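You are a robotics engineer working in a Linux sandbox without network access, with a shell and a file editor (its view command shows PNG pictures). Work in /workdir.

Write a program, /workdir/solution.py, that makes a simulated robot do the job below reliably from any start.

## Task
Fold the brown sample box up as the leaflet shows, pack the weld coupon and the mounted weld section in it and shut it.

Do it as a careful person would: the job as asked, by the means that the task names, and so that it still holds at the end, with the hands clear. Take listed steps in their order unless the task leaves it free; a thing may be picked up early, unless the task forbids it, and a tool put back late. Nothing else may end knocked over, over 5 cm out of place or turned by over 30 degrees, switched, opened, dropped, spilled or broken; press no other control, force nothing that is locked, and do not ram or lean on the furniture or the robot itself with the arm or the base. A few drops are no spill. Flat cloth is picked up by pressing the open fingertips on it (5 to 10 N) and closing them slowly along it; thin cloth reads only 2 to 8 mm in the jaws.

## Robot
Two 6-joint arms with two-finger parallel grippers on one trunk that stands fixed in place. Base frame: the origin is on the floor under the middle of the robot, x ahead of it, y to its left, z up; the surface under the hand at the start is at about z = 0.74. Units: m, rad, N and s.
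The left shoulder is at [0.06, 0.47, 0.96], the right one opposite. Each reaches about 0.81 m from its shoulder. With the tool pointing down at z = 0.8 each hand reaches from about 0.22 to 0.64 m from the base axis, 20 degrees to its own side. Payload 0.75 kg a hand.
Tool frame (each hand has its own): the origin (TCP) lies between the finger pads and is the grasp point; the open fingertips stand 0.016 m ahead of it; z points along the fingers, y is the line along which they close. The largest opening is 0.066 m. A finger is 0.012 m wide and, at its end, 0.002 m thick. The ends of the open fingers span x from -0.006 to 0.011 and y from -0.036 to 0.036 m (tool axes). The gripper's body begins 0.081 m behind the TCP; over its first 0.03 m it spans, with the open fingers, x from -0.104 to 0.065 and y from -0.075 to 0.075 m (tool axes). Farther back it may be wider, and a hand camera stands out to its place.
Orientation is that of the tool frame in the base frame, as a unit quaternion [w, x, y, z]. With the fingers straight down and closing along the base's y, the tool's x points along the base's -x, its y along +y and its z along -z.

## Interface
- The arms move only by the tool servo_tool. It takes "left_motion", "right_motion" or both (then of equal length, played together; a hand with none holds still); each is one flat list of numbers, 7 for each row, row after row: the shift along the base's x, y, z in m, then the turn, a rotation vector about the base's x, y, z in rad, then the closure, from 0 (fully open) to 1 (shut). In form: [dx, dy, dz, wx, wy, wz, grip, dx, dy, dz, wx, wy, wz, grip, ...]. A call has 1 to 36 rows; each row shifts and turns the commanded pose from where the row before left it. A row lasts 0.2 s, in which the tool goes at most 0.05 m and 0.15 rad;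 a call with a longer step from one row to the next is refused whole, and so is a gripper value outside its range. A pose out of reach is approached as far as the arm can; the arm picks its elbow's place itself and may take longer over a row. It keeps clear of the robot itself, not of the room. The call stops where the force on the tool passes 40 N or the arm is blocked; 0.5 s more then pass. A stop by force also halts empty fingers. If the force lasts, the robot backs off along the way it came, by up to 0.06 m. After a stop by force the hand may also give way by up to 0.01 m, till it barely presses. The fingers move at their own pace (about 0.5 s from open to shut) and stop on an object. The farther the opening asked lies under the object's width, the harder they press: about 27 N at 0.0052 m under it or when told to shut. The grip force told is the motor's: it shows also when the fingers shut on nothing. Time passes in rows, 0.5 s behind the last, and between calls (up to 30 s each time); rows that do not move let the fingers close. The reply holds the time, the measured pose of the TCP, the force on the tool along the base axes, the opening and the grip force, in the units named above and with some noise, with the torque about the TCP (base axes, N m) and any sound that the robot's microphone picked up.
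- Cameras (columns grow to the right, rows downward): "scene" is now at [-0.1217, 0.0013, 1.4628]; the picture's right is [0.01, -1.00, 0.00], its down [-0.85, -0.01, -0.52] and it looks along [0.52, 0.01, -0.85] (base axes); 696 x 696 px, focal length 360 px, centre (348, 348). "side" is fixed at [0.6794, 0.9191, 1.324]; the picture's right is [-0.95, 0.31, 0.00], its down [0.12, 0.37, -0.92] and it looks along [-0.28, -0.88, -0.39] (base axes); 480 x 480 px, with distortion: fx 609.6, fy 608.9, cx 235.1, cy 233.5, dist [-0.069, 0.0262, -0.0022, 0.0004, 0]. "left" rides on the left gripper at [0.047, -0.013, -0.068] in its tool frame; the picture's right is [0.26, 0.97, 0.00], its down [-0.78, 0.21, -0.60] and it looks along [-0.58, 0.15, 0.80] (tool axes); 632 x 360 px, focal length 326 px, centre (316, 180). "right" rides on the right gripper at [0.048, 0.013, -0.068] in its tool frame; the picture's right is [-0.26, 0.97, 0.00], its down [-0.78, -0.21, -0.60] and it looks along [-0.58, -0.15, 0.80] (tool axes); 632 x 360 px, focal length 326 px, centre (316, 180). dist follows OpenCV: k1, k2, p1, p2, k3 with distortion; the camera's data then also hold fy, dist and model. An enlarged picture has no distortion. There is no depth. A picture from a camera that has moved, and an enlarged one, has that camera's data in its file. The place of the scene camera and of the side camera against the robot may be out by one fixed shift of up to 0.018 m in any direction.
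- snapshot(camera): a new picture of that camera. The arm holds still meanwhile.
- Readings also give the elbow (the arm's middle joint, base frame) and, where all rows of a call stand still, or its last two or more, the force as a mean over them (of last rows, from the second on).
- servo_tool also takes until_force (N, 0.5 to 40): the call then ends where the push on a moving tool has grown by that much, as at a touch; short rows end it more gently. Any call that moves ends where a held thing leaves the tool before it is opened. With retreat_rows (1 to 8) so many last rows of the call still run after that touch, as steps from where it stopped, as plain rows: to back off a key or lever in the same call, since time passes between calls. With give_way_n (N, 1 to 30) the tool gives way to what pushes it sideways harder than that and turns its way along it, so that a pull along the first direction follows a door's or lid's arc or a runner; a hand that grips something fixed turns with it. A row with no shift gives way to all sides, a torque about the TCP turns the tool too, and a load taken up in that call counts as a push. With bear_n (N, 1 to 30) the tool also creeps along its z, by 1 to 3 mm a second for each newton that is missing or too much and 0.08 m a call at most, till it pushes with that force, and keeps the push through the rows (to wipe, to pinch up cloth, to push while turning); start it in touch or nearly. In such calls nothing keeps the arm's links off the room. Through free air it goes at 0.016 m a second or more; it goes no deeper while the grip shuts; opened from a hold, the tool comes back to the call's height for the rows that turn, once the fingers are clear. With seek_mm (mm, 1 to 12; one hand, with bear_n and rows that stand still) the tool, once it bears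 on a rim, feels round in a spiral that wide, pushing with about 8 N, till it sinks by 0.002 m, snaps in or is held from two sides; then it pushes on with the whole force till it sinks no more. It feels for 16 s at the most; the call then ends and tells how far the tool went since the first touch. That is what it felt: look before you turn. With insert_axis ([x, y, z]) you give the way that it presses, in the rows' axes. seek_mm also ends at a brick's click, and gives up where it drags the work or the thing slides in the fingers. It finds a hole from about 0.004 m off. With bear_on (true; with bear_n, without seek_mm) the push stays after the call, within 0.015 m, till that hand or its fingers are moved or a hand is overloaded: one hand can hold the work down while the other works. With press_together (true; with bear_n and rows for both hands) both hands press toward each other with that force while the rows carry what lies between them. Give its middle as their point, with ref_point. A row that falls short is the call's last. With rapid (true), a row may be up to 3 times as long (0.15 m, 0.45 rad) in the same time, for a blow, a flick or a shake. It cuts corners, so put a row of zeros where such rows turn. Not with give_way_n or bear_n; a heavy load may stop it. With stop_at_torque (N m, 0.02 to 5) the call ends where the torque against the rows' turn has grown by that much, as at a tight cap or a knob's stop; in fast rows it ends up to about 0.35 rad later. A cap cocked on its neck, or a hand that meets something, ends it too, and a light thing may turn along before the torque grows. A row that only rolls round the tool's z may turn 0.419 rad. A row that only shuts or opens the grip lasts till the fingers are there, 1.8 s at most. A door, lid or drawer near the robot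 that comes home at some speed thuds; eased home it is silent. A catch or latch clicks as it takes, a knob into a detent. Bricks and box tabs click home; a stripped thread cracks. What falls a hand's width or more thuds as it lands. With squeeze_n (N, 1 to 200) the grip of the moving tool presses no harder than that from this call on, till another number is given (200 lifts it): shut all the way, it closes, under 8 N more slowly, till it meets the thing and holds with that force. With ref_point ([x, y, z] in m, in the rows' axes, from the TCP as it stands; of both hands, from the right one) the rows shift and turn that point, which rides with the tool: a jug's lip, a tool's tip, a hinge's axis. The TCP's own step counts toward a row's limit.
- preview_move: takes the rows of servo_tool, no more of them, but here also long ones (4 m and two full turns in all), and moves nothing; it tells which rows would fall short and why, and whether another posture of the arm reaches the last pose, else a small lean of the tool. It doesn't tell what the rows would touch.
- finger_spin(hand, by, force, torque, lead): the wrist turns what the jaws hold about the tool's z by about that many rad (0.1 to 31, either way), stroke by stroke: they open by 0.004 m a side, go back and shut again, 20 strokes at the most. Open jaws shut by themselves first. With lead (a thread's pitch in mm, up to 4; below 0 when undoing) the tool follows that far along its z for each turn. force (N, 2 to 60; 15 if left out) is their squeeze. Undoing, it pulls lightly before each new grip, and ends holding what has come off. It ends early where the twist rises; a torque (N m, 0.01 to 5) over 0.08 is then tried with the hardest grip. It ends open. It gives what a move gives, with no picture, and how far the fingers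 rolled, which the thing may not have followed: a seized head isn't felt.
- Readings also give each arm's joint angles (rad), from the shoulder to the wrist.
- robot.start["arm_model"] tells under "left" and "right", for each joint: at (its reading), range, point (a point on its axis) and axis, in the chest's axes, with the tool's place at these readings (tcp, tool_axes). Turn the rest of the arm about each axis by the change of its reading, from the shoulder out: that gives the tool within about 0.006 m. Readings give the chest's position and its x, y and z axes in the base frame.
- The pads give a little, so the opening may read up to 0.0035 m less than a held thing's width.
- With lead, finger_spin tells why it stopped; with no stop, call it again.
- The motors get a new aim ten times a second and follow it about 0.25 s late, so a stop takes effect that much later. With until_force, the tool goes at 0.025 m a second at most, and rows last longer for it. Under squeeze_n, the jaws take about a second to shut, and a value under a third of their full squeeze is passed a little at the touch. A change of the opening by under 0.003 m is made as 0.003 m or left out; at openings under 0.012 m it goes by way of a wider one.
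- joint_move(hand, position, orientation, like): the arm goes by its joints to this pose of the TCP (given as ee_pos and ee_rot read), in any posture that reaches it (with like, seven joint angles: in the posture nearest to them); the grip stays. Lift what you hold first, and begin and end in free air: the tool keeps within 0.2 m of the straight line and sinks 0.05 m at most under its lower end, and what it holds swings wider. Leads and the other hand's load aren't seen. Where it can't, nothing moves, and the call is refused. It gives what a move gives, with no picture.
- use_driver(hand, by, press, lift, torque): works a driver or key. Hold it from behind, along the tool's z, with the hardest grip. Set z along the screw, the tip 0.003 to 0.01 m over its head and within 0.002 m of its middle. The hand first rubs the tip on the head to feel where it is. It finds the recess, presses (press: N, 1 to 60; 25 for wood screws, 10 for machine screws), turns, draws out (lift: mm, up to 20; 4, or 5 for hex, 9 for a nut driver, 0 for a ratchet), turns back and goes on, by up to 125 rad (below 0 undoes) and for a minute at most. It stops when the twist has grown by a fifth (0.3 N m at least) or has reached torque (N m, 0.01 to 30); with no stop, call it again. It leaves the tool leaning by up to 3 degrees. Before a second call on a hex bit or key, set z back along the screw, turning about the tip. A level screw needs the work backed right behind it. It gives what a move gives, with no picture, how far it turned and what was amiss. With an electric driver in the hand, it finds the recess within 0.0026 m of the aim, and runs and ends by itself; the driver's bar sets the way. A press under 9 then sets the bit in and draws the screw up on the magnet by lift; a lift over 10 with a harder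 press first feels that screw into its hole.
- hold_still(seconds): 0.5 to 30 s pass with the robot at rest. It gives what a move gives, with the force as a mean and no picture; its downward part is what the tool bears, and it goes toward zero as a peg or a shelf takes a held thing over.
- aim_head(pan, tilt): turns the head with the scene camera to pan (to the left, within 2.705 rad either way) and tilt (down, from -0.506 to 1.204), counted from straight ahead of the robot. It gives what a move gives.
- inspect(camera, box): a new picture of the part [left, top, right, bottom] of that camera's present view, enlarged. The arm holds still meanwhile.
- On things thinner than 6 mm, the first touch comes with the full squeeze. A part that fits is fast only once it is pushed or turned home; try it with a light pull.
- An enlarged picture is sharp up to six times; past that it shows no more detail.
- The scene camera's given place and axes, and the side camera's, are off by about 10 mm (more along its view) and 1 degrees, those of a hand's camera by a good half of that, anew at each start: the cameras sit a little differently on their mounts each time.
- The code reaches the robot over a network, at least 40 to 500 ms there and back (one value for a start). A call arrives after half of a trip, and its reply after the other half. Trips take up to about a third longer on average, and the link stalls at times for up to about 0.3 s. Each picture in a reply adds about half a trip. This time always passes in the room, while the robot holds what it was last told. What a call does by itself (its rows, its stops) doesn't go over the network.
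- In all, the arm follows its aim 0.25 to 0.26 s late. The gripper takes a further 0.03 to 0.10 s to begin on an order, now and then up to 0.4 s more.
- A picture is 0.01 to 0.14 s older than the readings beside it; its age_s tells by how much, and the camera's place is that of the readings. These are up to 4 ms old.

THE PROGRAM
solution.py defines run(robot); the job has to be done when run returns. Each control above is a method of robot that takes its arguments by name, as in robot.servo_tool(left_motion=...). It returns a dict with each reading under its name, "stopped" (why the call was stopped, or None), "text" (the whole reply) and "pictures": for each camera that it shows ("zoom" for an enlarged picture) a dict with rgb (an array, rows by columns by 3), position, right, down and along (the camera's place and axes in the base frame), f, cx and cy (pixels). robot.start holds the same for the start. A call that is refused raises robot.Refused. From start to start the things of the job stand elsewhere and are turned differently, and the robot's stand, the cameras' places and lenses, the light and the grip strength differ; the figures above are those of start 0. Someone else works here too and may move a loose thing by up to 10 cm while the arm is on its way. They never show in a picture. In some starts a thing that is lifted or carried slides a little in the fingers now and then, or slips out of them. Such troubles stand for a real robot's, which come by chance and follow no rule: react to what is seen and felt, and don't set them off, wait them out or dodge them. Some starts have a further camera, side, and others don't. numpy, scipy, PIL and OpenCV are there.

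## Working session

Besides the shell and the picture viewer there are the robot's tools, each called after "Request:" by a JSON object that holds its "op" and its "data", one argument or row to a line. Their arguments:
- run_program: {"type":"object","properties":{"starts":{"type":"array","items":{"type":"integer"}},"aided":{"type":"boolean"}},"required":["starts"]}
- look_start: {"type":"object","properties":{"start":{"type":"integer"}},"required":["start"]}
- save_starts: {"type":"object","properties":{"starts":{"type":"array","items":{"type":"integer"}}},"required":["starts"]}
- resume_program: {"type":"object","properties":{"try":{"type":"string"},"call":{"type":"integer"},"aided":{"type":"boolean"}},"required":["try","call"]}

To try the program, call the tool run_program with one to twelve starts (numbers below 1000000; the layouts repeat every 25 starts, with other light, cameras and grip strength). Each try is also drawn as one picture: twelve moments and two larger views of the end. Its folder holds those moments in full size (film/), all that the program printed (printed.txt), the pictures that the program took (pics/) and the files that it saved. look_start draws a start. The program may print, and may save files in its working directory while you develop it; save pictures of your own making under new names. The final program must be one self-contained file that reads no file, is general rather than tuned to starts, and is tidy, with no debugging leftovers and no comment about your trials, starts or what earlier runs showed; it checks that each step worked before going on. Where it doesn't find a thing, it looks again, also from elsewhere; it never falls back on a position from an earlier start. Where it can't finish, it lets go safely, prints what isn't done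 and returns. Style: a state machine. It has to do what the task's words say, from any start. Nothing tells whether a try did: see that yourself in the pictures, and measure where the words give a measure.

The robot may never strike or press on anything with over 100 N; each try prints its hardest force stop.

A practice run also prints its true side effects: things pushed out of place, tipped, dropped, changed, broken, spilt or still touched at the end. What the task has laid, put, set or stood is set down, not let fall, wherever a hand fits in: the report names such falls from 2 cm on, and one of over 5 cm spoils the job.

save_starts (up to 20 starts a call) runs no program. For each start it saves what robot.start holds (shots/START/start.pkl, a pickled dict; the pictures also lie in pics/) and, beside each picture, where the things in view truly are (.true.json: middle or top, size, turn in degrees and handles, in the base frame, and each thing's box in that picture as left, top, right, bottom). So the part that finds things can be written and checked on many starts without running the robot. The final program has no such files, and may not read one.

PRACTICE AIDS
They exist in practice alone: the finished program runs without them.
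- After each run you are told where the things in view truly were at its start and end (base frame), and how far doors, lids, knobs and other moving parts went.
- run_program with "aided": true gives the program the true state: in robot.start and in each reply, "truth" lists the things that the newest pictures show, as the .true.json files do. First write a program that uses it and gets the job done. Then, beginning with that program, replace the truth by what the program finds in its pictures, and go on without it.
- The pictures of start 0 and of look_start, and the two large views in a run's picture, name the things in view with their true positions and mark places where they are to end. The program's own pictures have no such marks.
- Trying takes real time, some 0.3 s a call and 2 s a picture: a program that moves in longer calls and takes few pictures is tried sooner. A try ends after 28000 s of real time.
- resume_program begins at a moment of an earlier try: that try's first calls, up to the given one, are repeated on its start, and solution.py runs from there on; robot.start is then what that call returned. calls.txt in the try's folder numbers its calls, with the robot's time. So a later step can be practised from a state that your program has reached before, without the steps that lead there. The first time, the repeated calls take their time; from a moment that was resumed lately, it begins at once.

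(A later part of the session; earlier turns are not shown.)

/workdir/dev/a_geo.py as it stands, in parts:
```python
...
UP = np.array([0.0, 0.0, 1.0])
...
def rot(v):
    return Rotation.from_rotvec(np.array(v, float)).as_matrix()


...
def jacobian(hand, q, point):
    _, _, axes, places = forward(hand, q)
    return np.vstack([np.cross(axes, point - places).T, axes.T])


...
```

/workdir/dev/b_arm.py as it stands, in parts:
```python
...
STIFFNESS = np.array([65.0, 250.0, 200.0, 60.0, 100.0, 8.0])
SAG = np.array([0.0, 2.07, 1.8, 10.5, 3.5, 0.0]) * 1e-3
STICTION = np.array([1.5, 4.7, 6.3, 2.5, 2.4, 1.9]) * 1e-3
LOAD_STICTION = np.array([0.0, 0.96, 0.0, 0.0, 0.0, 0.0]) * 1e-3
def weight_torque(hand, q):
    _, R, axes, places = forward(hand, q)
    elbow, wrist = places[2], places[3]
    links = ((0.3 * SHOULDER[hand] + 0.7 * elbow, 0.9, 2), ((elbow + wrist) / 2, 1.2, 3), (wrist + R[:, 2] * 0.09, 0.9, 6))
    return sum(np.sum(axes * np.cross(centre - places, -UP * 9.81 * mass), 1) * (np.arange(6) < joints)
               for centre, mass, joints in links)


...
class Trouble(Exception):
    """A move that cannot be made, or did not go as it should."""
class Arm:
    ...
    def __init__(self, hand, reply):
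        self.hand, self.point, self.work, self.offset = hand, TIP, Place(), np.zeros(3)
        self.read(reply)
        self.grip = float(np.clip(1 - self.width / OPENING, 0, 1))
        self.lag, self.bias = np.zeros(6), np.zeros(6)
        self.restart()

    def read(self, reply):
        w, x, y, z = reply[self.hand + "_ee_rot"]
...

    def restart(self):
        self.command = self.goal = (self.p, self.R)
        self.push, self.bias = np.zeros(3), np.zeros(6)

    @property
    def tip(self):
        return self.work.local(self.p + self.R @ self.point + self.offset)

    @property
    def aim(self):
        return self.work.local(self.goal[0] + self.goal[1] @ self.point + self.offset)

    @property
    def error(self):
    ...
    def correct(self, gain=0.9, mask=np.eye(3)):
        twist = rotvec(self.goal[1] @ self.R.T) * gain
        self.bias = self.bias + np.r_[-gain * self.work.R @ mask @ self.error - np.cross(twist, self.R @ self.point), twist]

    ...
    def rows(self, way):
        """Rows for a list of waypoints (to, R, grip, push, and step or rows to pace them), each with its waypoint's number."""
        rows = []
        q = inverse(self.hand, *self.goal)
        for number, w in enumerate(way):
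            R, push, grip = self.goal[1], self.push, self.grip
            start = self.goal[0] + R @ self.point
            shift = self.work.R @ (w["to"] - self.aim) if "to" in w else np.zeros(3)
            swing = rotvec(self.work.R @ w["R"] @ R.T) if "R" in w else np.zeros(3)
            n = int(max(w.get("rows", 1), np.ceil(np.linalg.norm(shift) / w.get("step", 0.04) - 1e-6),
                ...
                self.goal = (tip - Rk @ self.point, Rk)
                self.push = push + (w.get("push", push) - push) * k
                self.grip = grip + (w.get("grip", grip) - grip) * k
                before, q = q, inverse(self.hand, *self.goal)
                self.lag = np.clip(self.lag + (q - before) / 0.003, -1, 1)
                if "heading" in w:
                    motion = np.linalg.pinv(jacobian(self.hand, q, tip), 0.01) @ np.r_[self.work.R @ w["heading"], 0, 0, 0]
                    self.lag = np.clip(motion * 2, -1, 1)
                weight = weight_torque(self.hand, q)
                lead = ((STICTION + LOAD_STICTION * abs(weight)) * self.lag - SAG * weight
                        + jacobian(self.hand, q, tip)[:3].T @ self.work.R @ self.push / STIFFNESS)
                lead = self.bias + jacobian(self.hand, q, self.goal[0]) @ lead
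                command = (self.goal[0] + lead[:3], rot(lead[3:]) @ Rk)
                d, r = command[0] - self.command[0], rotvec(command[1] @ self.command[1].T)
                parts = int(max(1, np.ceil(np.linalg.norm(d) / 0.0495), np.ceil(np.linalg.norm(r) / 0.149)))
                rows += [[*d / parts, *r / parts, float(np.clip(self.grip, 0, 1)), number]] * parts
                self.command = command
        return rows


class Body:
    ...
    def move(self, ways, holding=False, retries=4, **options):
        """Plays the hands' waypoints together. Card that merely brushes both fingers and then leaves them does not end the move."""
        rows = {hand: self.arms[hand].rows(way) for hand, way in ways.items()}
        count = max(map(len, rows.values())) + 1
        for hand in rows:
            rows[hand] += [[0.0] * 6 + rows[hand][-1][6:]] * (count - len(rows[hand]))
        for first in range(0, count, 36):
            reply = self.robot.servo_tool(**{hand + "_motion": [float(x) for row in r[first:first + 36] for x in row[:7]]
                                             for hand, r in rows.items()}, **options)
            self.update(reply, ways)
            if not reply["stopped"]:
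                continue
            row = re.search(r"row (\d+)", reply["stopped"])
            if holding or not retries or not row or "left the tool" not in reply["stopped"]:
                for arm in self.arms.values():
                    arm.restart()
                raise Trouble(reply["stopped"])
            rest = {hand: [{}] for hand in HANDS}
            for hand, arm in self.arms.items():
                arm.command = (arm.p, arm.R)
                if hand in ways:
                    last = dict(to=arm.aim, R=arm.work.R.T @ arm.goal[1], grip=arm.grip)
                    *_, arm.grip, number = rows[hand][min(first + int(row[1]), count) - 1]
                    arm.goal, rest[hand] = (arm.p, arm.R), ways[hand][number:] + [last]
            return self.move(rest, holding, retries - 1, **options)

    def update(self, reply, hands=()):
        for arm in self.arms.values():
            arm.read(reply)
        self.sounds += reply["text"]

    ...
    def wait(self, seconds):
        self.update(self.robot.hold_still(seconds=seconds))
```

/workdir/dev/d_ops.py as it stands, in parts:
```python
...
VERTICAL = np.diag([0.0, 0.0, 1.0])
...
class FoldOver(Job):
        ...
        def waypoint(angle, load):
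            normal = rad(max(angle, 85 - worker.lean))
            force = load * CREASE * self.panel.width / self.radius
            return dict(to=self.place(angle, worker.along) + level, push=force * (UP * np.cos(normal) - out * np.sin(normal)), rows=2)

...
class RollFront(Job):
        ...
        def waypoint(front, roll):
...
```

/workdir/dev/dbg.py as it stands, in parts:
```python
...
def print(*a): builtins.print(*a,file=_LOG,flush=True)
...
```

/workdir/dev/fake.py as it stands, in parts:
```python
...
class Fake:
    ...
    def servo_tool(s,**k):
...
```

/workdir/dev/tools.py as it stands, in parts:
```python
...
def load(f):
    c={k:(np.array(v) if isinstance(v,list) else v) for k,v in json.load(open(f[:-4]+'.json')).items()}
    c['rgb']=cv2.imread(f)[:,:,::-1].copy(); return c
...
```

```bash
cd /workdir/dev; cat d_ops.py
```

```text
# ---------------------------------------------------------------- the moves that the jobs are made of

VERTICAL = np.diag([0.0, 0.0, 1.0])
CREASE = 1.4


class Hands(Body):
    def __init__(self, robot):
        super().__init__(robot)
        self.room, self.obstacle = Room(), np.zeros((1, 3))

    def work_at(self, place, box):
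        for arm in self.arms.values():
            arm.work = place
        self.obstacle = place.world(box.cloud())

    def clearance(self, hand, steps, grip):
        gap, points = np.inf, hand_points(grip)
        for q in steps:
            p, R = forward(hand, q)[:2]
            gap = min(gap, self.room.gap(points @ R.T + p), self.room.gap(forearm(hand, q)) - 0.04,
                      hand_gap(grip, (self.obstacle - p) @ R), (points @ R[2]).min() + p[2] - TABLE)
        return gap

    def travel(self, goals):
        """Takes the arms to these joint angles and grips, arching the shoulder as far as is needed to pass over things."""
        ways = {}
        for hand, (goal, grip) in goals.items():
            arm = self.arms[hand]
            start = inverse(hand, *arm.goal)
            routes = []
            for arch in (0, 0.15, 0.3, 0.45):
                up = np.array([0, -arch, 0, 0, 0, 0])
                route = [start + (goal - start) * share + up for share in (0.1, 0.9) if arch] + [goal]
                routes.append((min(0.04, self.clearance(hand, joint_steps([start, *route])[1:-1:2], grip)) - 0.01 * arch, route))
                if routes[-1][0] > 0.03:
                    break
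            ways[hand] = arm.joint_way(max(routes, key=lambda r: r[0])[1], grip)
        self.move(ways)

    def home(self, *hands):
        hands = hands or HANDS
        self.travel({hand: (HOME[hand], self.arms[hand].grip) for hand in hands})
        astray = [hand for hand in hands if np.linalg.norm(self.arms[hand].error) > 0.004]
        if astray:
            self.move({hand: self.arms[hand].joint_way([HOME[hand] - 0.06, HOME[hand]], self.arms[hand].grip) + [{}]
                       for hand in astray})
            for hand in astray:
                self.arms[hand].register()

    def hover(self, strokes):
        goals = {}
        for hand, k in strokes.items():
            arm = self.arms[hand]
            arm.point = k.point
            goals[hand] = inverse(hand, arm.work.world(k.tcps[0] + UP * HOVER) - arm.offset, arm.work.R @ k.R), k.grip
        self.travel(goals)

    def let_go(self, *hands, by=UP * 0.02):
        for hand in hands:
            self.arms[hand].anchor()
            self.arms[hand].bias = np.zeros(6)
        self.move({hand: [dict(push=np.zeros(3), rows=2, heading=unit(by)), dict(to=self.arms[hand].aim + by, step=0.01)]
                   for hand in hands})

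    def leave(self, *hands):
        aims = {hand: self.arms[hand].aim for hand in hands}
        self.move({hand: [dict(to=aim + UP * max(0, TABLE + HOVER + 0.02 - aim[2]))] for hand, aim in aims.items()})
        self.home(*hands)

    def touch(self, spots):
        """Lowers the fingertips till they rest on what lies at these places."""
        self.move({hand: [dict(to=at + UP * 0.03), dict(to=at + UP * 0.008, step=0.011)] for hand, at in spots.items()})
        self.settle(*spots, within=0.0015, tries=1)
        sinking = dict(spots)
        for depth in np.arange(-0.002, 0.018, 0.003):
            before = {hand: self.arms[hand].tip[2] for hand in sinking}
            self.move({hand: [dict(to=at - UP * depth, step=0.004, heading=-UP)] for hand, at in sinking.items()})
            sinking = {hand: at for hand, at in sinking.items()
                       if depth < 0 or self.arms[hand].error[2] < 0.002 or before[hand] - self.arms[hand].tip[2] > 0.001}
            if not sinking:
                break
        for hand in spots:
            self.arms[hand].anchor(VERTICAL)

    def press(self, hand, at, force):
        self.touch({hand: at})
        self.move({hand: [dict(push=-force * UP, rows=3, heading=-UP)]})

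    def meet_edge(self, hand, way, force):
        """Slides a fingertip lightly along the table till it pushes on an edge with this force."""
        arm, hold = self.arms[hand], self.arms[other(hand)].push
        start = arm.tip
        self.move({hand: [dict(push=-UP, heading=UP, rows=2)]})
        for share in (0.15, 0.3, 0.5, 0.75, 1, 1, 1, 1):
            gone = (arm.tip - start) @ way
            self.move({hand: [dict(to=start + way * (gone + 0.0015), heading=way, rows=2, push=force * share * way - UP)],
                       other(hand): [dict(push=hold - 0.5 * force * share * way, rows=2)]})
            if (arm.tip - start) @ way > 0.02:
                break
            if share == 1 and (arm.tip - start) @ way - gone < 0.0007:
                return
        raise Trouble("the fingertip found no edge")

    def sweep(self, hand, waypoint, angles, hold, back):
        """Carries a fingertip round a crease, holds it there so that the crease sets, and goes back."""
        arm = self.arms[hand]
        for a, b in zip(angles, angles[1:]):
            self.move({hand: [waypoint(x, 1) for x in ((a + b) / 2, b)]})
            arm.correct(0.7)
        self.settle(hand)
        self.wait(hold)
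        arm.bias = arm.bias * 0.5
        self.move({hand: [waypoint(x, 0.8 - k / 5) for k, x in enumerate(np.linspace(angles[-1], back, 6)[1:])]})


# ---------------------------------------------------------------- the jobs

PRESSING = any_roll(tool_directions((0, 15, 30, 42), 30))


def pressing(routes, boxes, touched=("floor", "lid", "back wall")):
    """Choices that bring the shut fingertips along one of these routes, each a list of places and a cost."""
    return Choices((Stroke(R, 0, 1.0, path + lift, cost + 1.5 * (1 + R[2, 2]))
                    for R in PRESSING for lift in [UP * overhang(R, 0, 1.0)] for path, cost in routes), boxes, touched)


def lifting_orientations(out):
    """Orientations in which one finger's inner face looks at an edge, leaning back from it a little."""
    for lean in (12, 20, 30):
        c, s = np.cos(rad(lean)), np.sin(rad(lean))
        face, down = UP * s - out * c, -UP * c - out * s
        for skew in (0, 14, -14, 28, -28):
            for side in (-1, 1):
                yield frame(rot(face * rad(skew)) @ down, -side * face), side, ((lean - 14) / 18) ** 2 + (skew / 28) ** 2


def ramp_orientations(axis, inward, least):
    """Orientations in which one open finger's inner face is a ramp under an edge that runs along this axis."""
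    for z in tool_directions((22, 28, 35, 42, 50)):
        face = unit(np.cross(z, axis))
        face = face * np.sign(face[2])
        lean = deg(np.arcsin(face[2]))
        if z @ inward > 0 and least <= lean <= 62:
            for side in (-1, 1):
                yield frame(z, -side * face), side, lean, max(0, (least + 20 - lean) / 16) ** 2 + 0.8 * (z @ axis) ** 2


class Drag(Job):
    """Slides the box over the table under the fingertips of both hands."""

    def __init__(self, box):
        front = [(np.array([spot(x, y)]), (y + 158) / 100) for x in (-40, 0, 40) for y in (-158, -106)]
        ys = (106,) if box.angles["lid"] > 5 else (106, 200)
        rear = [(np.array([spot(x, y)]), (ys[-1] - y) / 200) for x in (-40, 0, 40) for y in ys]
        super().__init__(pressing(front, [box], ("floor", "front wall", "wall top", "inner wall")), pressing(rear, [box]))

    def perform(self, hands, hand, worker, holder, goal):
        strokes, start = {hand: worker, other(hand): holder}, hands.arms[hand].work
        hands.touch({h: k.path[0] for h, k in strokes.items()})
        hands.move({h: [dict(push=-10 * UP, rows=3)] for h in HANDS})
        spots = {h: hands.arms[h].tip for h in HANDS}
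        steps = [start.toward(goal, share) for share in np.linspace(0, 1, 2 + int(start.apart(goal) / 0.03))]
        ways = {h: [] for h in HANDS}
        for a, b in zip(steps, steps[1:]):
            for h, at in spots.items():
                before, after = start.local(a.world(at)), start.local(b.world(at))
                ways[h].append(dict(to=after, R=start.R.T @ b.R @ strokes[h].R, rows=3, push=-10 * UP + 3 * unit(after - before)))
        hands.move(ways)
        for h in HANDS:
            hands.arms[h].correct(0.8, np.eye(3) - VERTICAL)
        hands.move({h: [dict(rows=3)] for h in HANDS})
        hands.let_go(*HANDS)


class Carry(Job):
    """Pinches a standing wall and slides the box by it."""

    def __init__(self, box, walls):
        strokes = []
        for name in walls:
            normal = box.frame(name)[0][:, 2]
            for along in (-0.04, 0, 0.04):
                at = box.point(name, PANELS[name].at(0.028, along, 0.0034 * (name == "front wall")))
                for skew in (0, 15, -15, 30, -30):
                    z = rot(normal * rad(skew)) @ -(box.frame(name)[0] @ PANELS[name].out)
                    strokes += [Stroke(frame(z, side * normal), 0, 0.4, [at], (skew / 30) ** 2) for side in (-1, 1)]
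        super().__init__(Choices(strokes, [box], (*walls, "wall top", "inner wall")))

    def perform(self, hands, hand, worker, holder, goal):
        arm, start = hands.arms[hand], hands.arms[hand].work
        hands.move({hand: [dict(to=worker.path[0], step=0.03)]})
        hands.settle(hand, within=0.002, tries=1)
        hands.move({hand: [dict(grip=1.0, rows=3)]})
        steps = [start.toward(goal, share) for share in np.linspace(0, 1, 2 + int(start.apart(goal) / 0.03))[1:]]
        hands.move({hand: [dict(to=start.local(b.world(worker.path[0])) + UP * 0.002, R=start.R.T @ b.R @ worker.R) for b in steps]})
        hands.settle(hand, within=0.003, tries=1)
        hands.move({hand: [dict(grip=0.4, rows=2)]})


class RaiseLid(Job):
    """Lifts the flap's edge by friction, so that the lid's crease sets a little folded and the box can rock on it."""

    TOP, FORCE = 58, 8.0

    def __init__(self, box):
        flap = PANELS["flap"]
        self.out, self.radius = flap.out, flap.length + PANELS["lid"].length
        boxes = [box.folded({"lid": a}) for a in (0, self.TOP / 2, self.TOP)]
        edges = {along: np.array([b.point("flap", flap.at(flap.length, along)) for b in boxes]) for along in (-0.04, 0, 0.04)}
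        workers = (Stroke(R, side, 0.0, edge + UP * (overhang(R, side, 0) - CARD / 2), cost + (along / 0.08) ** 2)
                   for R, side, cost in lifting_orientations(self.out) for along, edge in edges.items())
        routes = [(np.array([spot(x, 103)]), abs(x) / 80) for x in (-45, 0, 45)]
        super().__init__(Choices(workers, boxes, ("flap",)), pressing(routes, boxes[-1:]))

    def perform(self, hands, hand, worker, holder):
        arm, out = hands.arms[hand], self.out
        hands.press(other(hand), holder.path[0], 20)
        hands.touch({hand: worker.path[0] + out * 0.008})
        hands.meet_edge(hand, -out, self.FORCE)
        hinge = arm.tip - out * self.radius
        for stage in np.split(rad(np.linspace(0, self.TOP, 25)[1:]), 4):
            radii = np.outer(np.cos(stage), out) + np.outer(np.sin(stage), UP)
            hands.move({hand: [dict(to=hinge + r * self.radius, push=-self.FORCE * r) for r in radii]})
            if (arm.tip - hinge) @ radii[-1] < self.radius - 0.012:
                raise Trouble("the lid's edge slipped off the fingertip")
        hands.wait(3)
        hands.move({hand: [dict(push=np.zeros(3), rows=3, heading=out)], other(hand): [dict(push=-20 * UP, rows=3)]})
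        hands.let_go(hand, by=out * 0.05 + UP * 0.02)
        hands.let_go(other(hand))


class FoldOver(Job):
    """Rocks the box on its raised lid to get a finger under a flat panel, then folds that panel up and over."""

    def __init__(self, box, name, top, hold=8):
        self.name, self.top, self.hold = name, top, hold
        panel = self.panel = PANELS[name]
        self.on_lid, lid = panel.parent == "lid", box.angles["lid"]
        whole_front = name == "front wall"
        length = 0.0997 if whole_front else panel.length
        self.radius, self.down = length - 0.013, box.rocked(lid) if self.on_lid else box
        tilt = deg(np.arcsin(0.026 / abs(panel.at(length)[1] - PANELS["lid"].hinge[1])))
        rocked = box.rocked(np.clip(lid - tilt if self.on_lid else tilt + FLEX, 0, lid))
        angles = np.linspace(0, top, 5)[1:]
        boxes = [rocked, rocked] + [self.down.folded({name: a}) for a in angles]
        workers = []
        for along in (-0.03, 0, 0.03):
            under = np.array([self.down.point(panel.parent, panel.at(d, along, -CARD / 2)) for d in (length + 0.012, self.radius)])
            arc = [self.place(a, along) for a in angles]
            for R, side, lean, cost in ramp_orientations(panel.axis, -panel.out, 18 if whole_front else 28):
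                workers.append(Stroke(R, side, 0.0, [*(under + UP * overhang(R, side, 0)), *arc],
                                      cost + (along / 0.06) ** 2, lean=lean, along=along))
        touched = (name, "inner wall", *(n for n, p in PANELS.items() if p.parent == name))
        routes = []
        for a in (0.015, -0.03):
            for b in (-0.035, 0, 0.035):
                at = PANELS[panel.parent].corners.mean(0) + UP * CARD / 2 + panel.out * a + panel.axis * b
                first = at if self.on_lid else flat(0, 205)
                routes.append((np.array([box.point("lid", first), rocked.point("lid", first), self.down.point(panel.parent, at)]),
                               ((a - 0.015) / 0.07) ** 2 + (b / 0.07) ** 2))
        super().__init__(Choices(workers, boxes, touched), pressing(routes, [box, rocked, boxes[-1]]),
                         (([0, 1, -2], slice(None)), (slice(0, -2), [2])))

    def place(self, angle, along):
        return self.down.folded({self.name: angle}).point(self.name, self.panel.at(self.radius, along, -0.0024))

    def perform(self, hands, hand, worker, holder):
        helper, out = other(hand), self.panel.out
        hands.move({helper: [dict(to=holder.path[0] + UP * 0.012), dict(to=holder.path[1], step=0.008)]})
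        hands.settle(helper, tries=1)
        hands.touch({hand: worker.path[0]})
        level = UP * (hands.arms[hand].tip[2] - worker.path[0][2])
        outside, under = worker.path[:2] + level
        hands.move({hand: [dict(to=outside + UP * 0.002, heading=UP), dict(to=under + UP * 0.002, step=0.008)]})
        hands.settle(hand, within=0.0015, tries=1)
        hands.move({hand: [dict(to=under, push=-6 * UP, rows=2)]})
        if not self.on_lid:
            hands.move({helper: [dict(to=holder.path[0], step=0.008), dict(to=holder.path[0] + UP * 0.035),
                                 dict(to=holder.path[2] + UP * 0.07)]})
        hands.press(helper, holder.path[2], 26)

        def waypoint(angle, load):
            normal = rad(max(angle, 85 - worker.lean))
            force = load * CREASE * self.panel.width / self.radius
            return dict(to=self.place(angle, worker.along) + level, push=force * (UP * np.cos(normal) - out * np.sin(normal)), rows=2)

        hands.sweep(hand, waypoint, np.linspace(0, self.top, 8), self.hold, self.top * 0.45)
        hands.let_go(hand, by=out * 0.02)
        hands.let_go(helper, by=holder.path[0] - holder.path[2] + UP * 0.01 if self.on_lid else UP * 0.02)


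class FoldEar(Job):
    """Pinches the ear of a standing side and turns it round its crease, into the box."""

    GRIP = 0.5

    def __init__(self, box, name, top):
        self.name, panel = name, PANELS[name]
        inward, along = -PANELS[panel.parent].out, -panel.out
        self.angles = np.linspace(box.angles[name], top, 9)
        boxes = [box] + [box.folded({panel.parent: 88, name: a}) for a in self.angles]
        middle = panel.at(0.039) + inward * 0.0005
        path = [b.point(name, middle) for b in boxes]
        frames = np.array([b.frame(name)[0] for b in boxes])
        workers = [Stroke(frames @ frame(inward + panel.out * np.tan(rad(skew)), side * UP), 0, [self.GRIP] + [1.0] * len(self.angles),
                          path, (skew / 20) ** 2) for skew in (0, 10, -10, 20, -20) for side in (-1, 1)]
        routes = [(np.array([inward * x + along * y + spot(0, 0)]), (x / 0.12) ** 2 + (y / 0.15) ** 2)
                  for x in (0, 0.045) for y in (-0.02, 0.02, 0.06)]
        super().__init__(Choices(workers, boxes, (name, panel.parent)), pressing(routes, boxes[-1:]))

    def perform(self, hands, hand, worker, holder):
        hands.press(other(hand), holder.path[0], 14)
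        hands.move({hand: [dict(to=worker.path[0], step=0.03)]})
        hands.settle(hand, within=0.002, tries=1)
        hands.move({hand: [dict(grip=1.0, rows=3)]})
        way = [dict(to=to, R=R) for to, R in zip(worker.path[1:], worker.turns[1:])]
        hands.move({hand: way})
        hands.wait(4)
        back = [w for w, angle in zip(way, self.angles) if angle > 0.5 * self.angles[-1]]
        hands.move({hand: back[::-1] + [dict(grip=self.GRIP, rows=2)]})
        hands.let_go(*HANDS)


class RollFront(Job):
    """Pushes the front wall upright, rolls the inner wall over the ears and pinches it home."""

    GRIP = 0.28

    def __init__(self, box):
        self.box, panel = box, PANELS["inner wall"]
        stages = [(90, roll) for roll in (0, 45, 90, 135, 180)]
        workers = []
        for along in (-0.02, 0, 0.02):
            start = box.point("inner wall", panel.at(panel.length, along)) - [0, 0.022, 0.02]
            path = [start] + [self.place(*stage, along) for stage in stages]
            for lean in (0, 8):
                for skew in (0, 14, -14, 28, -28):
                    z = turn(1, rad(skew)) @ turn(0, rad(lean)) @ -UP
                    workers += [Stroke(frame(z, np.array([0.0, side, 0.0])), side, self.GRIP, path,
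                                       (skew / 25) ** 2 + (along / 0.04) ** 2 + lean / 30, along=along) for side in (-1, 1)]
        routes = [(np.array([spot(x, y)]), (x / 80) ** 2 + ((y - 50) / 80) ** 2) for x in (-30, 0, 30) for y in (50, 100)]
        boxes = [box] + [self.shape(*stage) for stage in stages]
        super().__init__(Choices(workers, boxes, ("front wall", "wall top", "inner wall", "right front ear", "left front ear")),
                         pressing(routes, [self.shape(90, 90)]))

    def shape(self, front, roll):
        top = np.interp(roll, (0, 24, 106, 160, 180), (0, 12, 94, 94, 90))
        return self.box.folded({"front wall": front, "wall top": top, "inner wall": roll - top})

    def place(self, front, roll, along):
        radius = np.interp(roll, (0, 30, 90, 106, 135), (0.024, 0.016, 0.014, 0.014, 0.028))
        return self.shape(front, roll).point("inner wall", PANELS["inner wall"].at(radius, along, -CARD / 2))

    def perform(self, hands, hand, worker, holder):
        arm, helper = hands.arms[hand], other(hand)
        hands.press(helper, holder.path[0], 22)
        hands.move({hand: [dict(to=worker.path[0], step=0.025)]})
        hands.settle(hand, within=0.002, tries=1)

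        def waypoint(front, roll):
            tip, grip = self.place(front, roll, worker.along), self.GRIP
            if roll > 106:
                grip = max(grip, 1 - (tip[1] + 0.0829 + np.interp(roll, (106, 130), (0.012, 0))) / OPENING)
            push = self.shape(front, roll).frame("inner wall")[0][:, 2] * np.interp(roll, (0, 30, 106, 135), (3, 12, 14, 8))
            if roll > 106:
                push = push * UP
            return dict(to=tip + worker.R @ (arm.point - fingertip(worker.side, grip)), grip=grip, push=push, rows=2)

        for part in ([(70, 0), (80, 0), (90, 0)], [(90, 15), (90, 30), (90, 45)], [(90, 60), (90, 75), (90, 90)], [(90, 106)]):
            way = [waypoint(*stage) for stage in part]
            hands.move({hand: way, helper: [dict(push=-22 * UP - 0.4 * w["push"] * [0, 1, 0], rows=2) for w in way]})
            arm.correct(0.6, VERTICAL)
        hands.let_go(helper)
        for part in ((115, 125, 135), (150, 165, 180)):
            hands.move({hand: [waypoint(90, roll) for roll in part]})
        hands.move({hand: [dict(grip=1.0, push=np.zeros(3), rows=4)]})
        hands.wait(1)
        hands.move({hand: [dict(grip=0.6, rows=3)]})
        hands.let_go(hand)
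```

```bash
cd /workdir/dev; cat dbg.py x_common.py e13.py; cat last.sh mk.sh fk.sh
```

```text
import builtins, pickle, time
_LOG=open('out.txt','w')
def print(*a): builtins.print(*a,file=_LOG,flush=True)
np.set_printoptions(precision=3,suppress=True,linewidth=200)
TN={'lid flap':'flap','right lid wing':'right wing','left lid wing':'left wing'}
SHORT={'right side':'Rs','left side':'Ls','right front ear':'Rfe','left front ear':'Lfe','right back ear':'Rbe','left back ear':'Lbe','front wall':'fw','wall top':'wt','inner wall':'iw','back wall':'bw','lid':'lid','right wing':'Rw','left wing':'Lw','flap':'fl'}
class Spy:
    """wraps robot: logs calls, keeps the latest truth"""
    def __init__(s,robot):
        s.r=robot; s.start=robot.start; s.Refused=robot.Refused; s.T={}; s.n=0; s.shown={}; s.tag=''; s.quiet=False; s.ref=None; s._sc=None; s.note('start',{},robot.start)
    def note(s,name,k,r):
        for t in r.get('truth',[]): s.T[t['name']]=t
        d={a:b for a,b in r.items() if a!='pictures'}; d['call']=name; d['tag']=s.tag
        d['pics']={c:{a:b for a,b in p.items() if a!='rgb'} for c,p in r.get('pictures',{}).items()}
        with open('log.pkl','ab') as f: pickle.dump(d,f)
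        s.last=r
    def __getattr__(s,name):
        def call(**k):
            r=getattr(s.r,name)(**k); s.n+=1; s.note(name,k,r); return r
        return call
    def angles(s): return {TN.get(n[17:],n[17:]):t['now'] for n,t in s.T.items() if 'now' in t}
    def box(s):
        b=s.T['brown sample box']; return Place(*b['centre'][:2],rad(b['yaw'])),Box(s.angles())
    def things(s):
        out={}
        for n in ('weld coupon','mounted weld section','sample box leaflet'):
            if n in s.T:
                t=s.T[n]; P=Place(*t['centre'][:2],rad(t['yaw'])); h=np.array(t['size'])/2
                out[n]=Solid([P.world(np.array([a*h[0],b*h[1],t['centre'][2]+c*h[2]])) for a in(-1,1) for b in(-1,1) for c in(-1,1)],1)
        return out
    def news(s,key='look'):
        b=s.T.get('brown sample box')
        if not b: return ''
        d={SHORT[k]:v for k,v in s.angles().items()}; d['box']=(*np.round(np.array(b['centre'][:2])*1000).astype(int).tolist(),b['yaw'],b['tilt'])
        old=s.shown.setdefault(key,{}); out={k:v for k,v in d.items() if (v!=old.get(k) if k=='box' else abs(v-old.get(k,0))>0.9)}
        old.update(out); return ' '.join(f'{k}={v}' for k,v in out.items()).replace(', ',',')
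def _ints(v): return '['+' '.join(str(int(round(x))) for x in v)+']'
_update=Body.update
def _logged(self,reply,hands=()):
    _update(self,reply,hands); s=self.robot
    if not isinstance(s,Spy): return
    extra=[l for l in reply['text'].split('\n') if not l.startswith(('left_','right_','left joints','right joints','chest','head','time_s','stops so far'))]
    import inspect
    fr=[f.function for f in inspect.stack(0)[2:5] if f.function not in ('move','run','<module>')]
    print(s.n,'/'.join(fr[:1]),' | '.join(f"{h[0]}{_ints((A.tip-UP*TABLE)*1000)} e{_ints(A.error*1000)} F{_ints(A.force@A.work.R)}"+(f' w{A.width*1000:.0f}' if 0.002<A.width<0.064 else '') for h in hands for A in [self.arms[h]]),s.news('step'),' '.join(extra)[:160])
Body.update=_logged
def proj(c,P):
    d=np.asarray(P,float)-c['position']; z=d@c['along']
    return np.stack([c['cx']+c['f']*(d@c['right'])/z,c['cy']+c.get('fy',c['f'])*(d@c['down'])/z],-1)
def zoom_at(robot,cam,P,size):
    c=robot.start['pictures'][cam] if cam=='side' or not hasattr(robot,'_sc') or not isinstance(robot._sc,dict) else robot._sc
    u=proj(c,P); h=size/2*c['f']/((np.asarray(P)-c['position'])@c['along']); H,W=c['rgb'].shape[:2]; h=min(h,H/2-1)
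    u=np.clip(u,[h,h],[W-h,H-h])
    return robot.inspect(camera=cam,box=[int(x) for x in (u[0]-h,u[1]-h,u[0]+h,u[1]+h)])
def desc(hand,k,place):
    z=k.R[:,2]; return f"{hand[0]} dir{deg(np.arctan2(z[1],z[0])):.0f} tilt{deg(np.arccos(-z[2])):.0f} q{_ints(deg(inverse(hand,place.world(k.tcps[0]),place.R@k.R)))}"
def pl(P): return f"({P.p[0]*1000:.0f},{P.p[1]*1000:.0f},{deg(P.yaw)%360:.0f})"
import os
if os.environ.get('FAKE'): Hands.meet_edge=lambda s,*a: None
def leaflet(a,b):
    a,b=np.array([*a,TABLE]),np.array([*b,TABLE]); n=unit(np.cross(UP,b-a))
    return Solid([p+n*d+UP*h for p in (a,b) for d,h in ((0,0),(0.08,0.265),(0.193,0),(0.1,0.265))],1)
def room10(things=()): return Room([(-1,0,0.255),(0,1,-0.59)],[leaflet((0.645,0.235),(0.68,-0.19)),*things])

LONG={v:k for k,v in SHORT.items()}
def look(b):
    b.robot.snapshot(camera='scene'); print('  look',b.robot.n,b.robot.news())
    b.things=b.robot.things(); b.room=room10([t for n,t in b.things.items() if 'leaflet' not in n])
    b.place,b.box=b.robot.box()
def execute(b,job,plan,*a):
    print('  do',b.robot.n,type(job).__name__,getattr(job,'name',''),f'{plan.cost:.1f}',*[desc(h,k,b.place)+' |' for h,k in plan.strokes.items()])
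    b.work_at(b.place,b.box)
    try:
        b.hover(plan.strokes)
        job.perform(b,plan.hand,plan.worker,plan.holder,*a)
    except Trouble as e:
        print('TROUBLE',b.robot.n,e); b.let_go(*plan.strokes)
    b.leave(*plan.strokes); look(b)
def drag(b,goal):
    A=b.box.angles; walls=[n for n in ('left side','right side') if 70<A[n]<110]+['front wall']*(A['inner wall']>80)
    job=Carry(b.box,walls) if walls else Drag(b.box)
    for share in (1,0.5,0.25):
        G=b.place.toward(goal,share); plan=job.plan(b.room,b.place,b.place.toward(G,0.5),G)
        if plan.cost<6: return execute(b,job,plan,G)
    print('NO DRAG')
GRID=[Place(x,y,rad(a)) for x in np.arange(0.30,0.55,0.02) for y in np.arange(-0.2,0.21,0.04) for a in range(105,256,10)]
def attempt(b,make,*a,good=2.2):
    for k in range(4):
        t=time.process_time(); job=make(b.box,*a); plan=job.plan(b.room,b.place)
        if plan.cost>good:
            c,P=job.best_place(b.room,[(P,0.5+2*b.place.apart(P)) for P in GRID])
            print(f'  here {plan.cost:.1f} best {c:.1f}',P and pl(P),f'{time.process_time()-t:.0f}s')
            if P and c<plan.cost-0.3*k and k<3: drag(b,P); continue
        if plan.cost<8: execute(b,job,plan)
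        else: print('NO WAY',make.__name__,a)
        return
def begin(robot,**known):
    b=Hands(Spy(robot))
    for k,v in known.items(): b.robot.T.setdefault('brown sample box '+{v:k for k,v in TN.items()}.get(LONG[k],LONG[k]),{'now':v})
    b.home(); look(b); return b
def run(robot):
    b=begin(robot,Rs=82,Ls=88,Lfe=89,Rfe=89,Lbe=-21,fw=43); A=lambda n:b.box.angles[n]
    if A('lid')<12: attempt(b,RaiseLid)
    if A('lid')<12: return
    for n in ('right side','left side'):
        if A(n)<70: attempt(b,FoldOver,n,146)
        if A(n)<70: return
    for n in ('right front ear','left front ear'):
        if A(n)<70: attempt(b,FoldEar,n,160)
        if A(n)<70: return
    if A('front wall')<30: attempt(b,FoldOver,'front wall',88,3)
    if A('front wall')<30: return
    attempt(b,RollFront)
    if A('inner wall')<80: return
    for n in ('right back ear','left back ear'):
        if A(n)<70: attempt(b,FoldEar,n,160)
        if A(n)<70: return
#!/bin/bash
# last.sh            -> notes only; last.sh A B [run] -> calls A..B
cd /workdir; R=${3:-$(ls -d runs/* | tail -1)}
if [ -z "$1" ]; then echo $R $(date +%T); grep -v '^[0-9]' $R/out.txt | cut -c1-200 | tr -s ' '; grep -v '^ *[~^]' $R/printed.txt | tail -4 | cut -c1-200
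else awk -v a=$1 -v b=$2 '/^[0-9]/{n=$1} n>=a&&n<=b' $R/out.txt | cut -c1-220 | tr -s ' '; fi
#!/bin/bash
cd /workdir/dev; cat a_geo.py b_arm.py c_plan.py d_ops.py dbg.py "$@" > ../solution.py; python3 -m py_compile ../solution.py
#!/bin/bash
# fk.sh x y yaw name=angle ... : dry run
cd /workdir/dev; OMP_NUM_THREADS=1 OPENBLAS_NUM_THREADS=1 python3 fake.py 10 "$@" 2>&1 | tail -8; grep -v '^[0-9]' /tmp/fake/out.txt | grep -v look | head -${N:-8} | cut -c1-170
```

```bash
cd /workdir; ls runs | tail -8; ls runs/030_start10; ./dev/last.sh; ./dev/last.sh 0 100; cat runs/030_start10/printed.txt | tail -20; cat dev/fake.py
```

```text
023_start10
024_start10
025_start10
026_start10
027_start10
028_start10
029_start10
030_start10
calls.txt
film
film.png
log.pkl
out.txt
pics
printed.txt
solution.py
runs/030_start10 02:09:35
 look 3 lid=20.7 iw=1.3 wt=1.3 fw=42.8 Rfe=88.5 Lfe=88.8 Rs=82 Ls=88 Lbe=-21 box=(359,-4,-167.0,0)
 do 3 RollFront 0.3 l dir0 tilt0 q[-48 21 114 0 45 119] | r dir-90 tilt30 q[43 42 92 45 38 -4] |
 look 27 lid=24.3 iw=35.7 wt=56.2 fw=51.6 Ls=89.5 box=(370,-17,-167.0,0)
1 travel l[270 420 279] e[3 0 5] F[-2 1 -4] | r[267 -423 275] e[-1 -2 1] F[1 0 2] lid=20.7 iw=1.3 wt=1.3 fw=42.8 Rfe=88.5 Lfe=88.8 Rs=82 Ls=88 Lbe=-21 box=(359,-4,-167.0,0) 
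2 home l[271 422 280] e[3 1 6] F[0 0 2] 
 look 3 lid=20.7 iw=1.3 wt=1.3 fw=42.8 Rfe=88.5 Lfe=88.8 Rs=82 Ls=88 Lbe=-21 box=(359,-4,-167.0,0)
 do 3 RollFront 0.3 l dir0 tilt0 q[-48 21 114 0 45 119] | r dir-90 tilt30 q[43 42 92 45 38 -4] |
4 travel l[0 -178 152] e[0 -1 -1] F[2 -4 0] w48 | r[2 52 106] e[2 2 2] F[3 2 1] 
5 touch r[3 52 14] e[3 2 2] F[1 1 2] 
6 settle r[3 51 10] e[3 1 -2] F[4 2 2] 
7 touch r[1 50 7] e[1 0 1] F[4 3 4] 
8 touch r[-1 48 6] e[-1 -2 4] F[5 2 6] box=(360,-2,-167.0,0) 
9 press r[-1 49 6] e[-1 -1 -1] F[-1 -1 28] box=(361,-2,-167.0,0) 
10 perform l[1 -178 54] e[1 -1 1] F[0 0 2] w48 
11 perform l[0 -81 82] e[0 2 2] F[2 -6 0] w48 | r[-2 50 6] e[-2 0 -1] F[3 2 26] iw=8.8 wt=11.2 fw=88.9 Rfe=89.4 box=(362,-3,-167.0,0) 
12 perform l[2 -61 67] e[2 7 0] F[0 -5 6] w48 | r[-2 49 6] e[-2 -1 -1] F[1 4 28] iw=15.6 wt=44.4 fw=90.8 Rfe=95.7 Lfe=96.7 
13 perform l[3 -63 45] e[3 -2 -7] F[0 2 9] w48 | r[-2 49 6] e[-2 -1 -1] F[-2 0 27] iw=17.1 wt=92.4 fw=84.6 Rfe=89.3 Lfe=89.3 Rs=89.8 Ls=89.8 
14 perform l[3 -64 41] e[3 -3 -5] F[-2 8 8] w49 | r[-2 49 6] e[-2 -1 -1] F[0 -3 26] iw=30.5 wt=89.1 
15 let_go r[0 50 28] e[2 1 3] F[-4 -2 -4] iw=35.6 fw=85.8 box=(361,-1,-168.0,0) 
16 perform l[0 -49 34] e[0 -4 3] F[1 -3 0] w28 lid=22.7 iw=32.4 wt=97.1 fw=90.5 Rfe=92.0 box=(365,-3,-167.0,0) stopped in row 7 (left hand): the held thing left the tool; the commanded pose is now the measured one
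17 perform l[0 -47 34] e[0 -3 4] F[-2 3 -1] w27 | r[-3 47 35] e[-1 -2 9] F[1 0 -2] Rfe=91.1 box=(365,-4,-167.0,0) 
18 perform l[-1 -48 34] e[-1 7 13] F[2 -3 1] w15 iw=59.2 Rfe=89.8 box=(367,-10,-167.0,0) stopped in row 4 (left hand): the held thing left the tool; the commanded pose is now the measured one
19 perform l[-1 -49 38] e[-1 5 16] F[2 -6 0] w14 | r[-5 46 36] e[-3 -3 10] F[-5 -3 -2] iw=64.4 wt=95.2 fw=88.7 box=(367,-9,-167.0,1) 
20 perform l[-1 -49 38] e[-1 5 17] F[2 -5 2] w14 
21 perform box=(367,-10,-167.0,1) 
22 perform l[-1 -49 39] e[-1 6 17] F[0 0 2] w26 iw=49.3 wt=83.3 fw=86.8 Rs=88.8 box=(367,-8,-168.0,0) 
23 let_go l[-3 -43 68] e[-2 6 10] F[0 1 -3] w26 iw=43.3 wt=70.6 fw=80.9 Rfe=88.7 Rs=87.6 box=(369,-11,-167.0,6) 
24 leave l[-3 -43 130] e[-2 5 10] F[1 1 -3] w26 | r[-6 46 129] e[-5 -3 9] F[0 0 -5] lid=24.3 iw=35.7 wt=56.2 fw=51.6 Rs=82.3 box=(370,-17,-167.0,0) 
25 travel l[-18 -451 284] e[-2 5 10] F[-4 2 2] w26 | r[178 382 284] e[-5 -3 10] F[-4 0 1] 
26 home l[-18 -451 283] e[-2 4 9] F[-1 0 2] w26 | r[178 383 283] e[-5 -2 9] F[0 0 1] 
 look 27 lid=24.3 iw=35.7 wt=56.2 fw=51.6 Ls=89.5 box=(370,-17,-167.0,0)
"""kinematic stand-in that only catches Python errors: fake.py [start]"""
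import sys,os,json,glob,pickle,runpy,numpy as np
from scipy.spatial.transform import Rotation as Rot
os.environ['FAKE']='1'
st=int(sys.argv[1]) if len(sys.argv)>1 else 10
class Fake:
    class Refused(Exception): pass
    def __init__(s):
        s.start=pickle.load(open(f'/workdir/shots/{st}/start.pkl','rb'))
        d=json.load(open(f'/workdir/shots/{st}/pics/000_scene.true.json')); s.start['truth']=d if isinstance(d,list) else d['things']
        if len(sys.argv)>4:
            for t in s.start['truth']:
                if t['name']=='brown sample box': t['centre'][:2]=map(float,sys.argv[2:4]); t['yaw']=float(sys.argv[4])
                for a in sys.argv[5:]:
                    if t['name'].endswith(a.split('=')[0].replace('_',' ')): t['now']=float(a.split('=')[1])
        s.s=dict(s.start); s.s['text']=''; s.s['stopped']=None
        s.P={h:np.array(s.s[h+'_ee_pos']) for h in('left','right')}; s.R={h:Rot.from_quat(np.roll(s.s[h+'_ee_rot'],-1)) for h in s.P}
    def servo_tool(s,**k):
        for h in s.P:
            if h+'_motion' not in k: continue
            M=np.array(k[h+'_motion']).reshape(-1,7); assert len(M)<=36 and np.isfinite(M).all()
            assert np.linalg.norm(M[:,:3],axis=1).max()<=.05 and np.linalg.norm(M[:,3:6],axis=1).max()<=.15 and 0<=M[:,6].min() and M[:,6].max()<=1
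            for r in M: s.P[h]=s.P[h]+r[:3]; s.R[h]=Rot.from_rotvec(r[3:6])*s.R[h]
            p=s.P[h].copy(); w=0.033*(1-M[-1,6]); low=min(s.R[h].apply([0,y,0.016])[2] for y in(w,-w)); p[2]=max(p[2],0.742-low)
            s.s[h+'_ee_pos']=p.tolist(); s.s[h+'_ee_rot']=np.roll(s.R[h].as_quat(),1).tolist(); s.s[h+'_gripper_width']=2*w
        return dict(s.s)
    def inspect(s,**k): return {**s.s,'pictures':{'zoom':s.start['pictures']['scene']}}
    def __getattr__(s,n): return lambda **k: dict(s.s)
os.makedirs('/tmp/fake',exist_ok=True); os.chdir('/tmp/fake')
for f in glob.glob('*'): os.remove(f)
runpy.run_path('/workdir/solution.py')['run'](Fake())
```

View /workdir/start0/pics/000_scene.png

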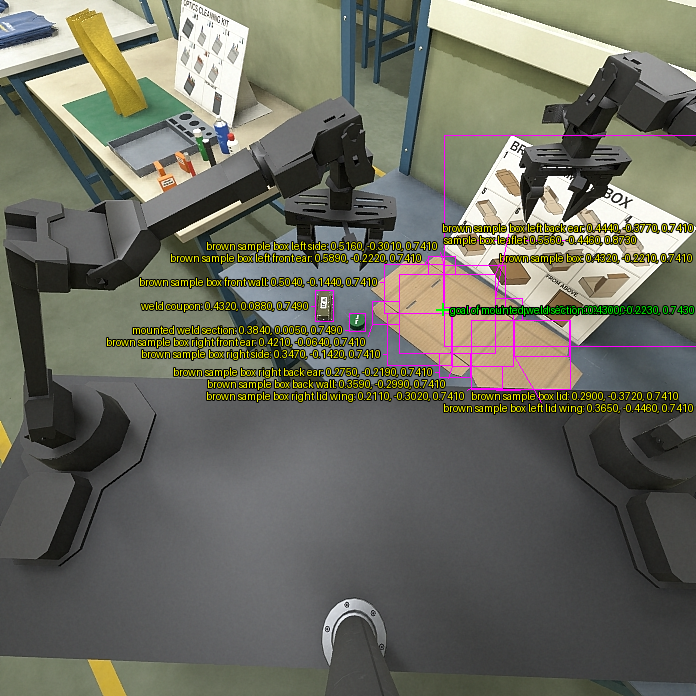

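```bash
cd /workdir; head -c 900 runs/028_start10/calls.txt; echo; tail -c 700 runs/030_start10/calls.txt; python3 - <<'E'
import pickle
f=open('/workdir/runs/030_start10/log.pkl','rb');L=[]
while True:
    try:L.append(pickle.load(f))
    except EOFError:break
print(L[16]['text']); print(L[15]['text'])
E
```

```text
1 3.5 s servo_tool
2 5.4 s servo_tool
3 5.7 s snapshot
4 15.7 s servo_tool
5 16.7 s servo_tool
6 18.4 s servo_tool
7 19.5 s servo_tool
8 20.9 s servo_tool
9 21.9 s servo_tool
10 23.1 s servo_tool
11 24.3 s servo_tool
12 25.8 s servo_tool
13 30.4 s servo_tool
14 31.9 s servo_tool
15 33.6 s servo_tool
16 35.2 s servo_tool
17 42.1 s servo_tool
18 42.4 s snapshot
19 47.4 s servo_tool
20 49.1 s servo_tool
21 50.2 s servo_tool
22 51.5 s servo_tool
23 52.6 s servo_tool
24 53.7 s servo_tool
25 54.8 s servo_tool
26 56.3 s servo_tool
27 58.0 s servo_tool
28 59.2 s servo_tool
29 60.5 s servo_tool
30 61.6 s servo_tool
31 62.7 s servo_tool
32 64.1 s servo_tool
33 65.4 s servo_tool
34 66.8 s servo_tool
35 68.1 s servo_tool
36 69.6 s servo_tool
37 71.0 s servo_tool
38 73.2 s servo_tool
39 75.3 s servo_tool
40 77.4 s servo_tool
41 79.6 s servo_tool
42 83.3 s hold_still
43 84.8 s servo_tool
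44 87.4 s ser
.8 s servo_tool
274 639.3 s servo_tool
275 643.7 s servo_tool
276 643.9 s snapshot
277 645.1 s servo_tool
278 647.1 s servo_tool
279 647.3 s snapshot
280 655.7 s servo_tool
281 657.4 s servo_tool
282 658.5 s servo_tool
283 659.8 s servo_tool
284 661.0 s servo_tool
285 662.5 s servo_tool
286 664.2 s servo_tool
287 666.3 s servo_tool
288 668.4 s servo_tool
289 670.5 s servo_tool
290 671.9 s servo_tool
291 673.6 s servo_tool
292 676.4 s servo_tool
293 677.9 s servo_tool
294 679.7 s servo_tool
295 681.6 s servo_tool
296 683.3 s servo_tool
297 685.0 s hold_still
298 687.9 s servo_tool
299 689.6 s servo_tool
300 691.2 s servo_tool
301 698.5 s servo_tool
302 700.4 s servo_tool
303 700.6 s snapshot
time_s: 676.4
left_ee_pos: [0.3398, 0.0658, 0.7897]
left_ee_rot: [-0.002, 0.993, 0.115, -0.001]
left_force: [-1.4, 2.4, -0.1]
left_moment: [-0.16, -0.07, -0.02]
left_gripper_width: 0.0277
left_grip_force: 6.1
left_joint angles: [0.965, 0.703, 0.0, 1.433, 0.0, 1.011, -1.948]
left_elbow: [0.196, 0.273, 1.15]
right_ee_pos: [0.3738, -0.0598, 0.7828]
right_ee_rot: [-0.023, -0.11, 0.959, 0.259]
right_force: [1.5, 0.5, -0.5]
right_moment: [-0.04, 0.06, 0.06]
right_gripper_width: 0.0
right_grip_force: 26.0
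right_joint angles: [0.75, 0.677, 0.0, 1.627, 0.742, 0.689, -0.028]
right_elbow: [0.2309, -0.3099, 1.1562]
left joints allow a turn about the tool's z of: [1.047, -4.887]
chest position: [0.0, 0.0, 0.9601]
chest axes: [[1.0, 0.0, 0.0], [0.0, 1.0, 0.0], [0.0, 0.0, 1.0]]
head pan, tilt: [0.119, 0.89]
stopped in row 7 (left hand): the held thing left the tool; the commanded pose is now the measured one
time_s: 673.6
left_ee_pos: [0.3337, 0.0816, 0.7963]
left_ee_rot: [-0.01, 0.994, 0.113, -0.006]
left_force: [1.7, -4.9, 8.4]
left_moment: [-0.36, -0.14, 0.01]
left_gripper_width: 0.0484
left_grip_force: 1.4
left_joint angles: [0.958, 0.653, 0.0, 1.504, -0.002, 1.005, -1.957]
left_elbow: [0.192, 0.282, 1.1621]
right_ee_pos: [0.3742, -0.06, 0.7822]
right_ee_rot: [-0.024, -0.109, 0.96, 0.258]
right_force: [3.8, 3.4, -4.2]
right_moment: [0.09, -0.11, -0.08]
right_gripper_width: 0.0
right_grip_force: 25.6
right_joint angles: [0.75, 0.679, 0.0, 1.625, 0.738, 0.688, -0.023]
right_elbow: [0.232, -0.3101, 1.1561]
right joints allow a turn about the tool's z of: [2.967, -2.967]
chest position: [-0.0001, -0.0001, 0.9601]
chest axes: [[1.0, 0.0, 0.0001], [0.0, 1.0, 0.0001], [-0.0001, -0.0001, 1.0]]
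head pan, tilt: [0.119, 0.89]
```

```bash
cd /workdir/dev; python3 - <<'E'
import re
s=open('b_arm.py').read()
s=s.replace('''    def restart(self):
        self.command = self.goal = (self.p, self.R)
        self.push, self.bias = np.zeros(3), np.zeros(6)
''','''    def restart(self):
        """Reckons anew what the arm is commanded to, from where it rests and what it bears."""
        self.goal, self.push, self.lag, self.bias = (self.p, self.R), np.zeros(3), np.zeros(6), np.zeros(6)
        self.command = self.command_for(self.q, -UP * max(0, self.force[2] - 3))

    def command_for(self, q, push):
        p, R = self.goal
        weight = weight_torque(self.hand, q)
        lead = ((STICTION + LOAD_STICTION * abs(weight)) * self.lag - SAG * weight
                + jacobian(self.hand, q, p + R @ self.point)[:3].T @ push / STIFFNESS)
        lead = self.bias + jacobian(self.hand, q, p) @ lead
        return p + lead[:3], rot(lead[3:]) @ R
''')
s=s.replace('''        self.lag, self.bias = np.zeros(6), np.zeros(6)
        self.restart()

    def read''','''        self.restart()

    def read''')
s=s.replace('''                weight = weight_torque(self.hand, q)
                lead = ((STICTION + LOAD_STICTION * abs(weight)) * self.lag - SAG * weight
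                        + jacobian(self.hand, q, tip)[:3].T @ self.work.R @ self.push / STIFFNESS)
                lead = self.bias + jacobian(self.hand, q, self.goal[0]) @ lead
                command = (self.goal[0] + lead[:3], rot(lead[3:]) @ Rk)
''','''                command = self.command_for(q, self.work.R @ self.push)
''')
s=s.replace('''                rows += [[*d / parts, *r / parts, float(np.clip(self.grip, 0, 1)), number]] * parts
                self.command = command
''','''                self.command = command
                rows += [([*d / parts, *r / parts, np.clip(self.grip, 0, 1)], number, (self.goal, command, self.push, self.grip))] * parts
''')
s=s.replace('''each with its waypoint's number."""''','''each with its waypoint's number and the state after it."""''')
a=s.index("        rows = {hand: self.arms[hand].rows(way)"); b=s.index("    def update(self")
s=s[:a]+'''        rows = {hand: self.arms[hand].rows(way) for hand, way in ways.items()}
        count = max(map(len, rows.values())) + 1
        for r in rows.values():
            r += [([0.0] * 6 + r[-1][0][6:], *r[-1][1:])] * (count - len(r))
        for first in range(0, count, 36):
            reply = self.robot.servo_tool(**{hand + "_motion": [float(x) for row in r[first:first + 36] for x in row[0]]
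                                             for hand, r in rows.items()}, **options)
            self.update(reply, ways)
            if not reply["stopped"]:
                continue
            where = re.search(r"row (\\d+) \\((\\w+) hand\\): the held thing left", reply["stopped"])
            if holding or not retries or not where:
                for hand in ways:
                    self.arms[hand].restart()
                raise Trouble(reply["stopped"])
            rest = {}
            for hand in ways:
                arm = self.arms[hand]
                last, bias = dict(to=arm.aim, R=arm.work.R.T @ arm.goal[1], grip=arm.grip, push=arm.push), arm.bias
                _, number, (goal, command, push, arm.grip) = rows[hand][min(first + int(where[1]), count) - 1]
                arm.restart()
                arm.goal, arm.command = goal, arm.command if hand == where[2] else command
                arm.push, arm.bias, rest[hand] = push, bias, ways[hand][number:] + [last]
            return self.move(rest, holding, retries - 1, **options)

'''+s[b:]
open('b_arm.py','w').write(s)
s=open('d_ops.py').read()
s=s.replace('''        for part in ((115, 125, 135), (150, 165, 180)):
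            hands.move({hand: [waypoint(90, roll) for roll in part]})
''','''        for part in ((115, 125, 135), (145, 155), (165, 175)):
            hands.move({hand: [waypoint(90, roll) for roll in part]})
            arm.correct(0.8, VERTICAL)
''')
s=s.replace("(0.024, 0.016, 0.014, 0.014, 0.028))","(0.024, 0.016, 0.014, 0.014, 0.031))")
s=s.replace("hands.move({hand: [dict(grip=1.0, push=np.zeros(3), rows=4)]})\n        hands.wait(1)","hands.move({hand: [dict(grip=1.0, push=-4 * UP, rows=4)]})\n        hands.wait(1)")
open('d_ops.py','w').write(s)
E
./mk.sh x_common.py e13.py; ./fk.sh 0.359 -0.004 -167 box_lid=21 front_wall=43
```

```text
  here inf best 2.8 (480,-160,155) 7s
  do 3 Drag  0.0 l dir0 tilt0 q[-51 33 104 0 43 26] | r dir0 tilt0 q[46 48 74 0 58 -117] |
  here inf best 2.8 (480,-160,155) 7s
  do 17 Drag  0.0 l dir0 tilt0 q[-51 33 104 0 43 26] | r dir0 tilt0 q[46 48 74 0 58 -117] |
  here inf best 2.8 (480,-160,155) 7s
  do 31 Drag  0.0 l dir0 tilt0 q[-51 33 104 0 43 26] | r dir0 tilt0 q[46 48 74 0 58 -117] |
  here inf best 2.8 (480,-160,155) 7s
NO WAY FoldOver ('right side', 146)
```

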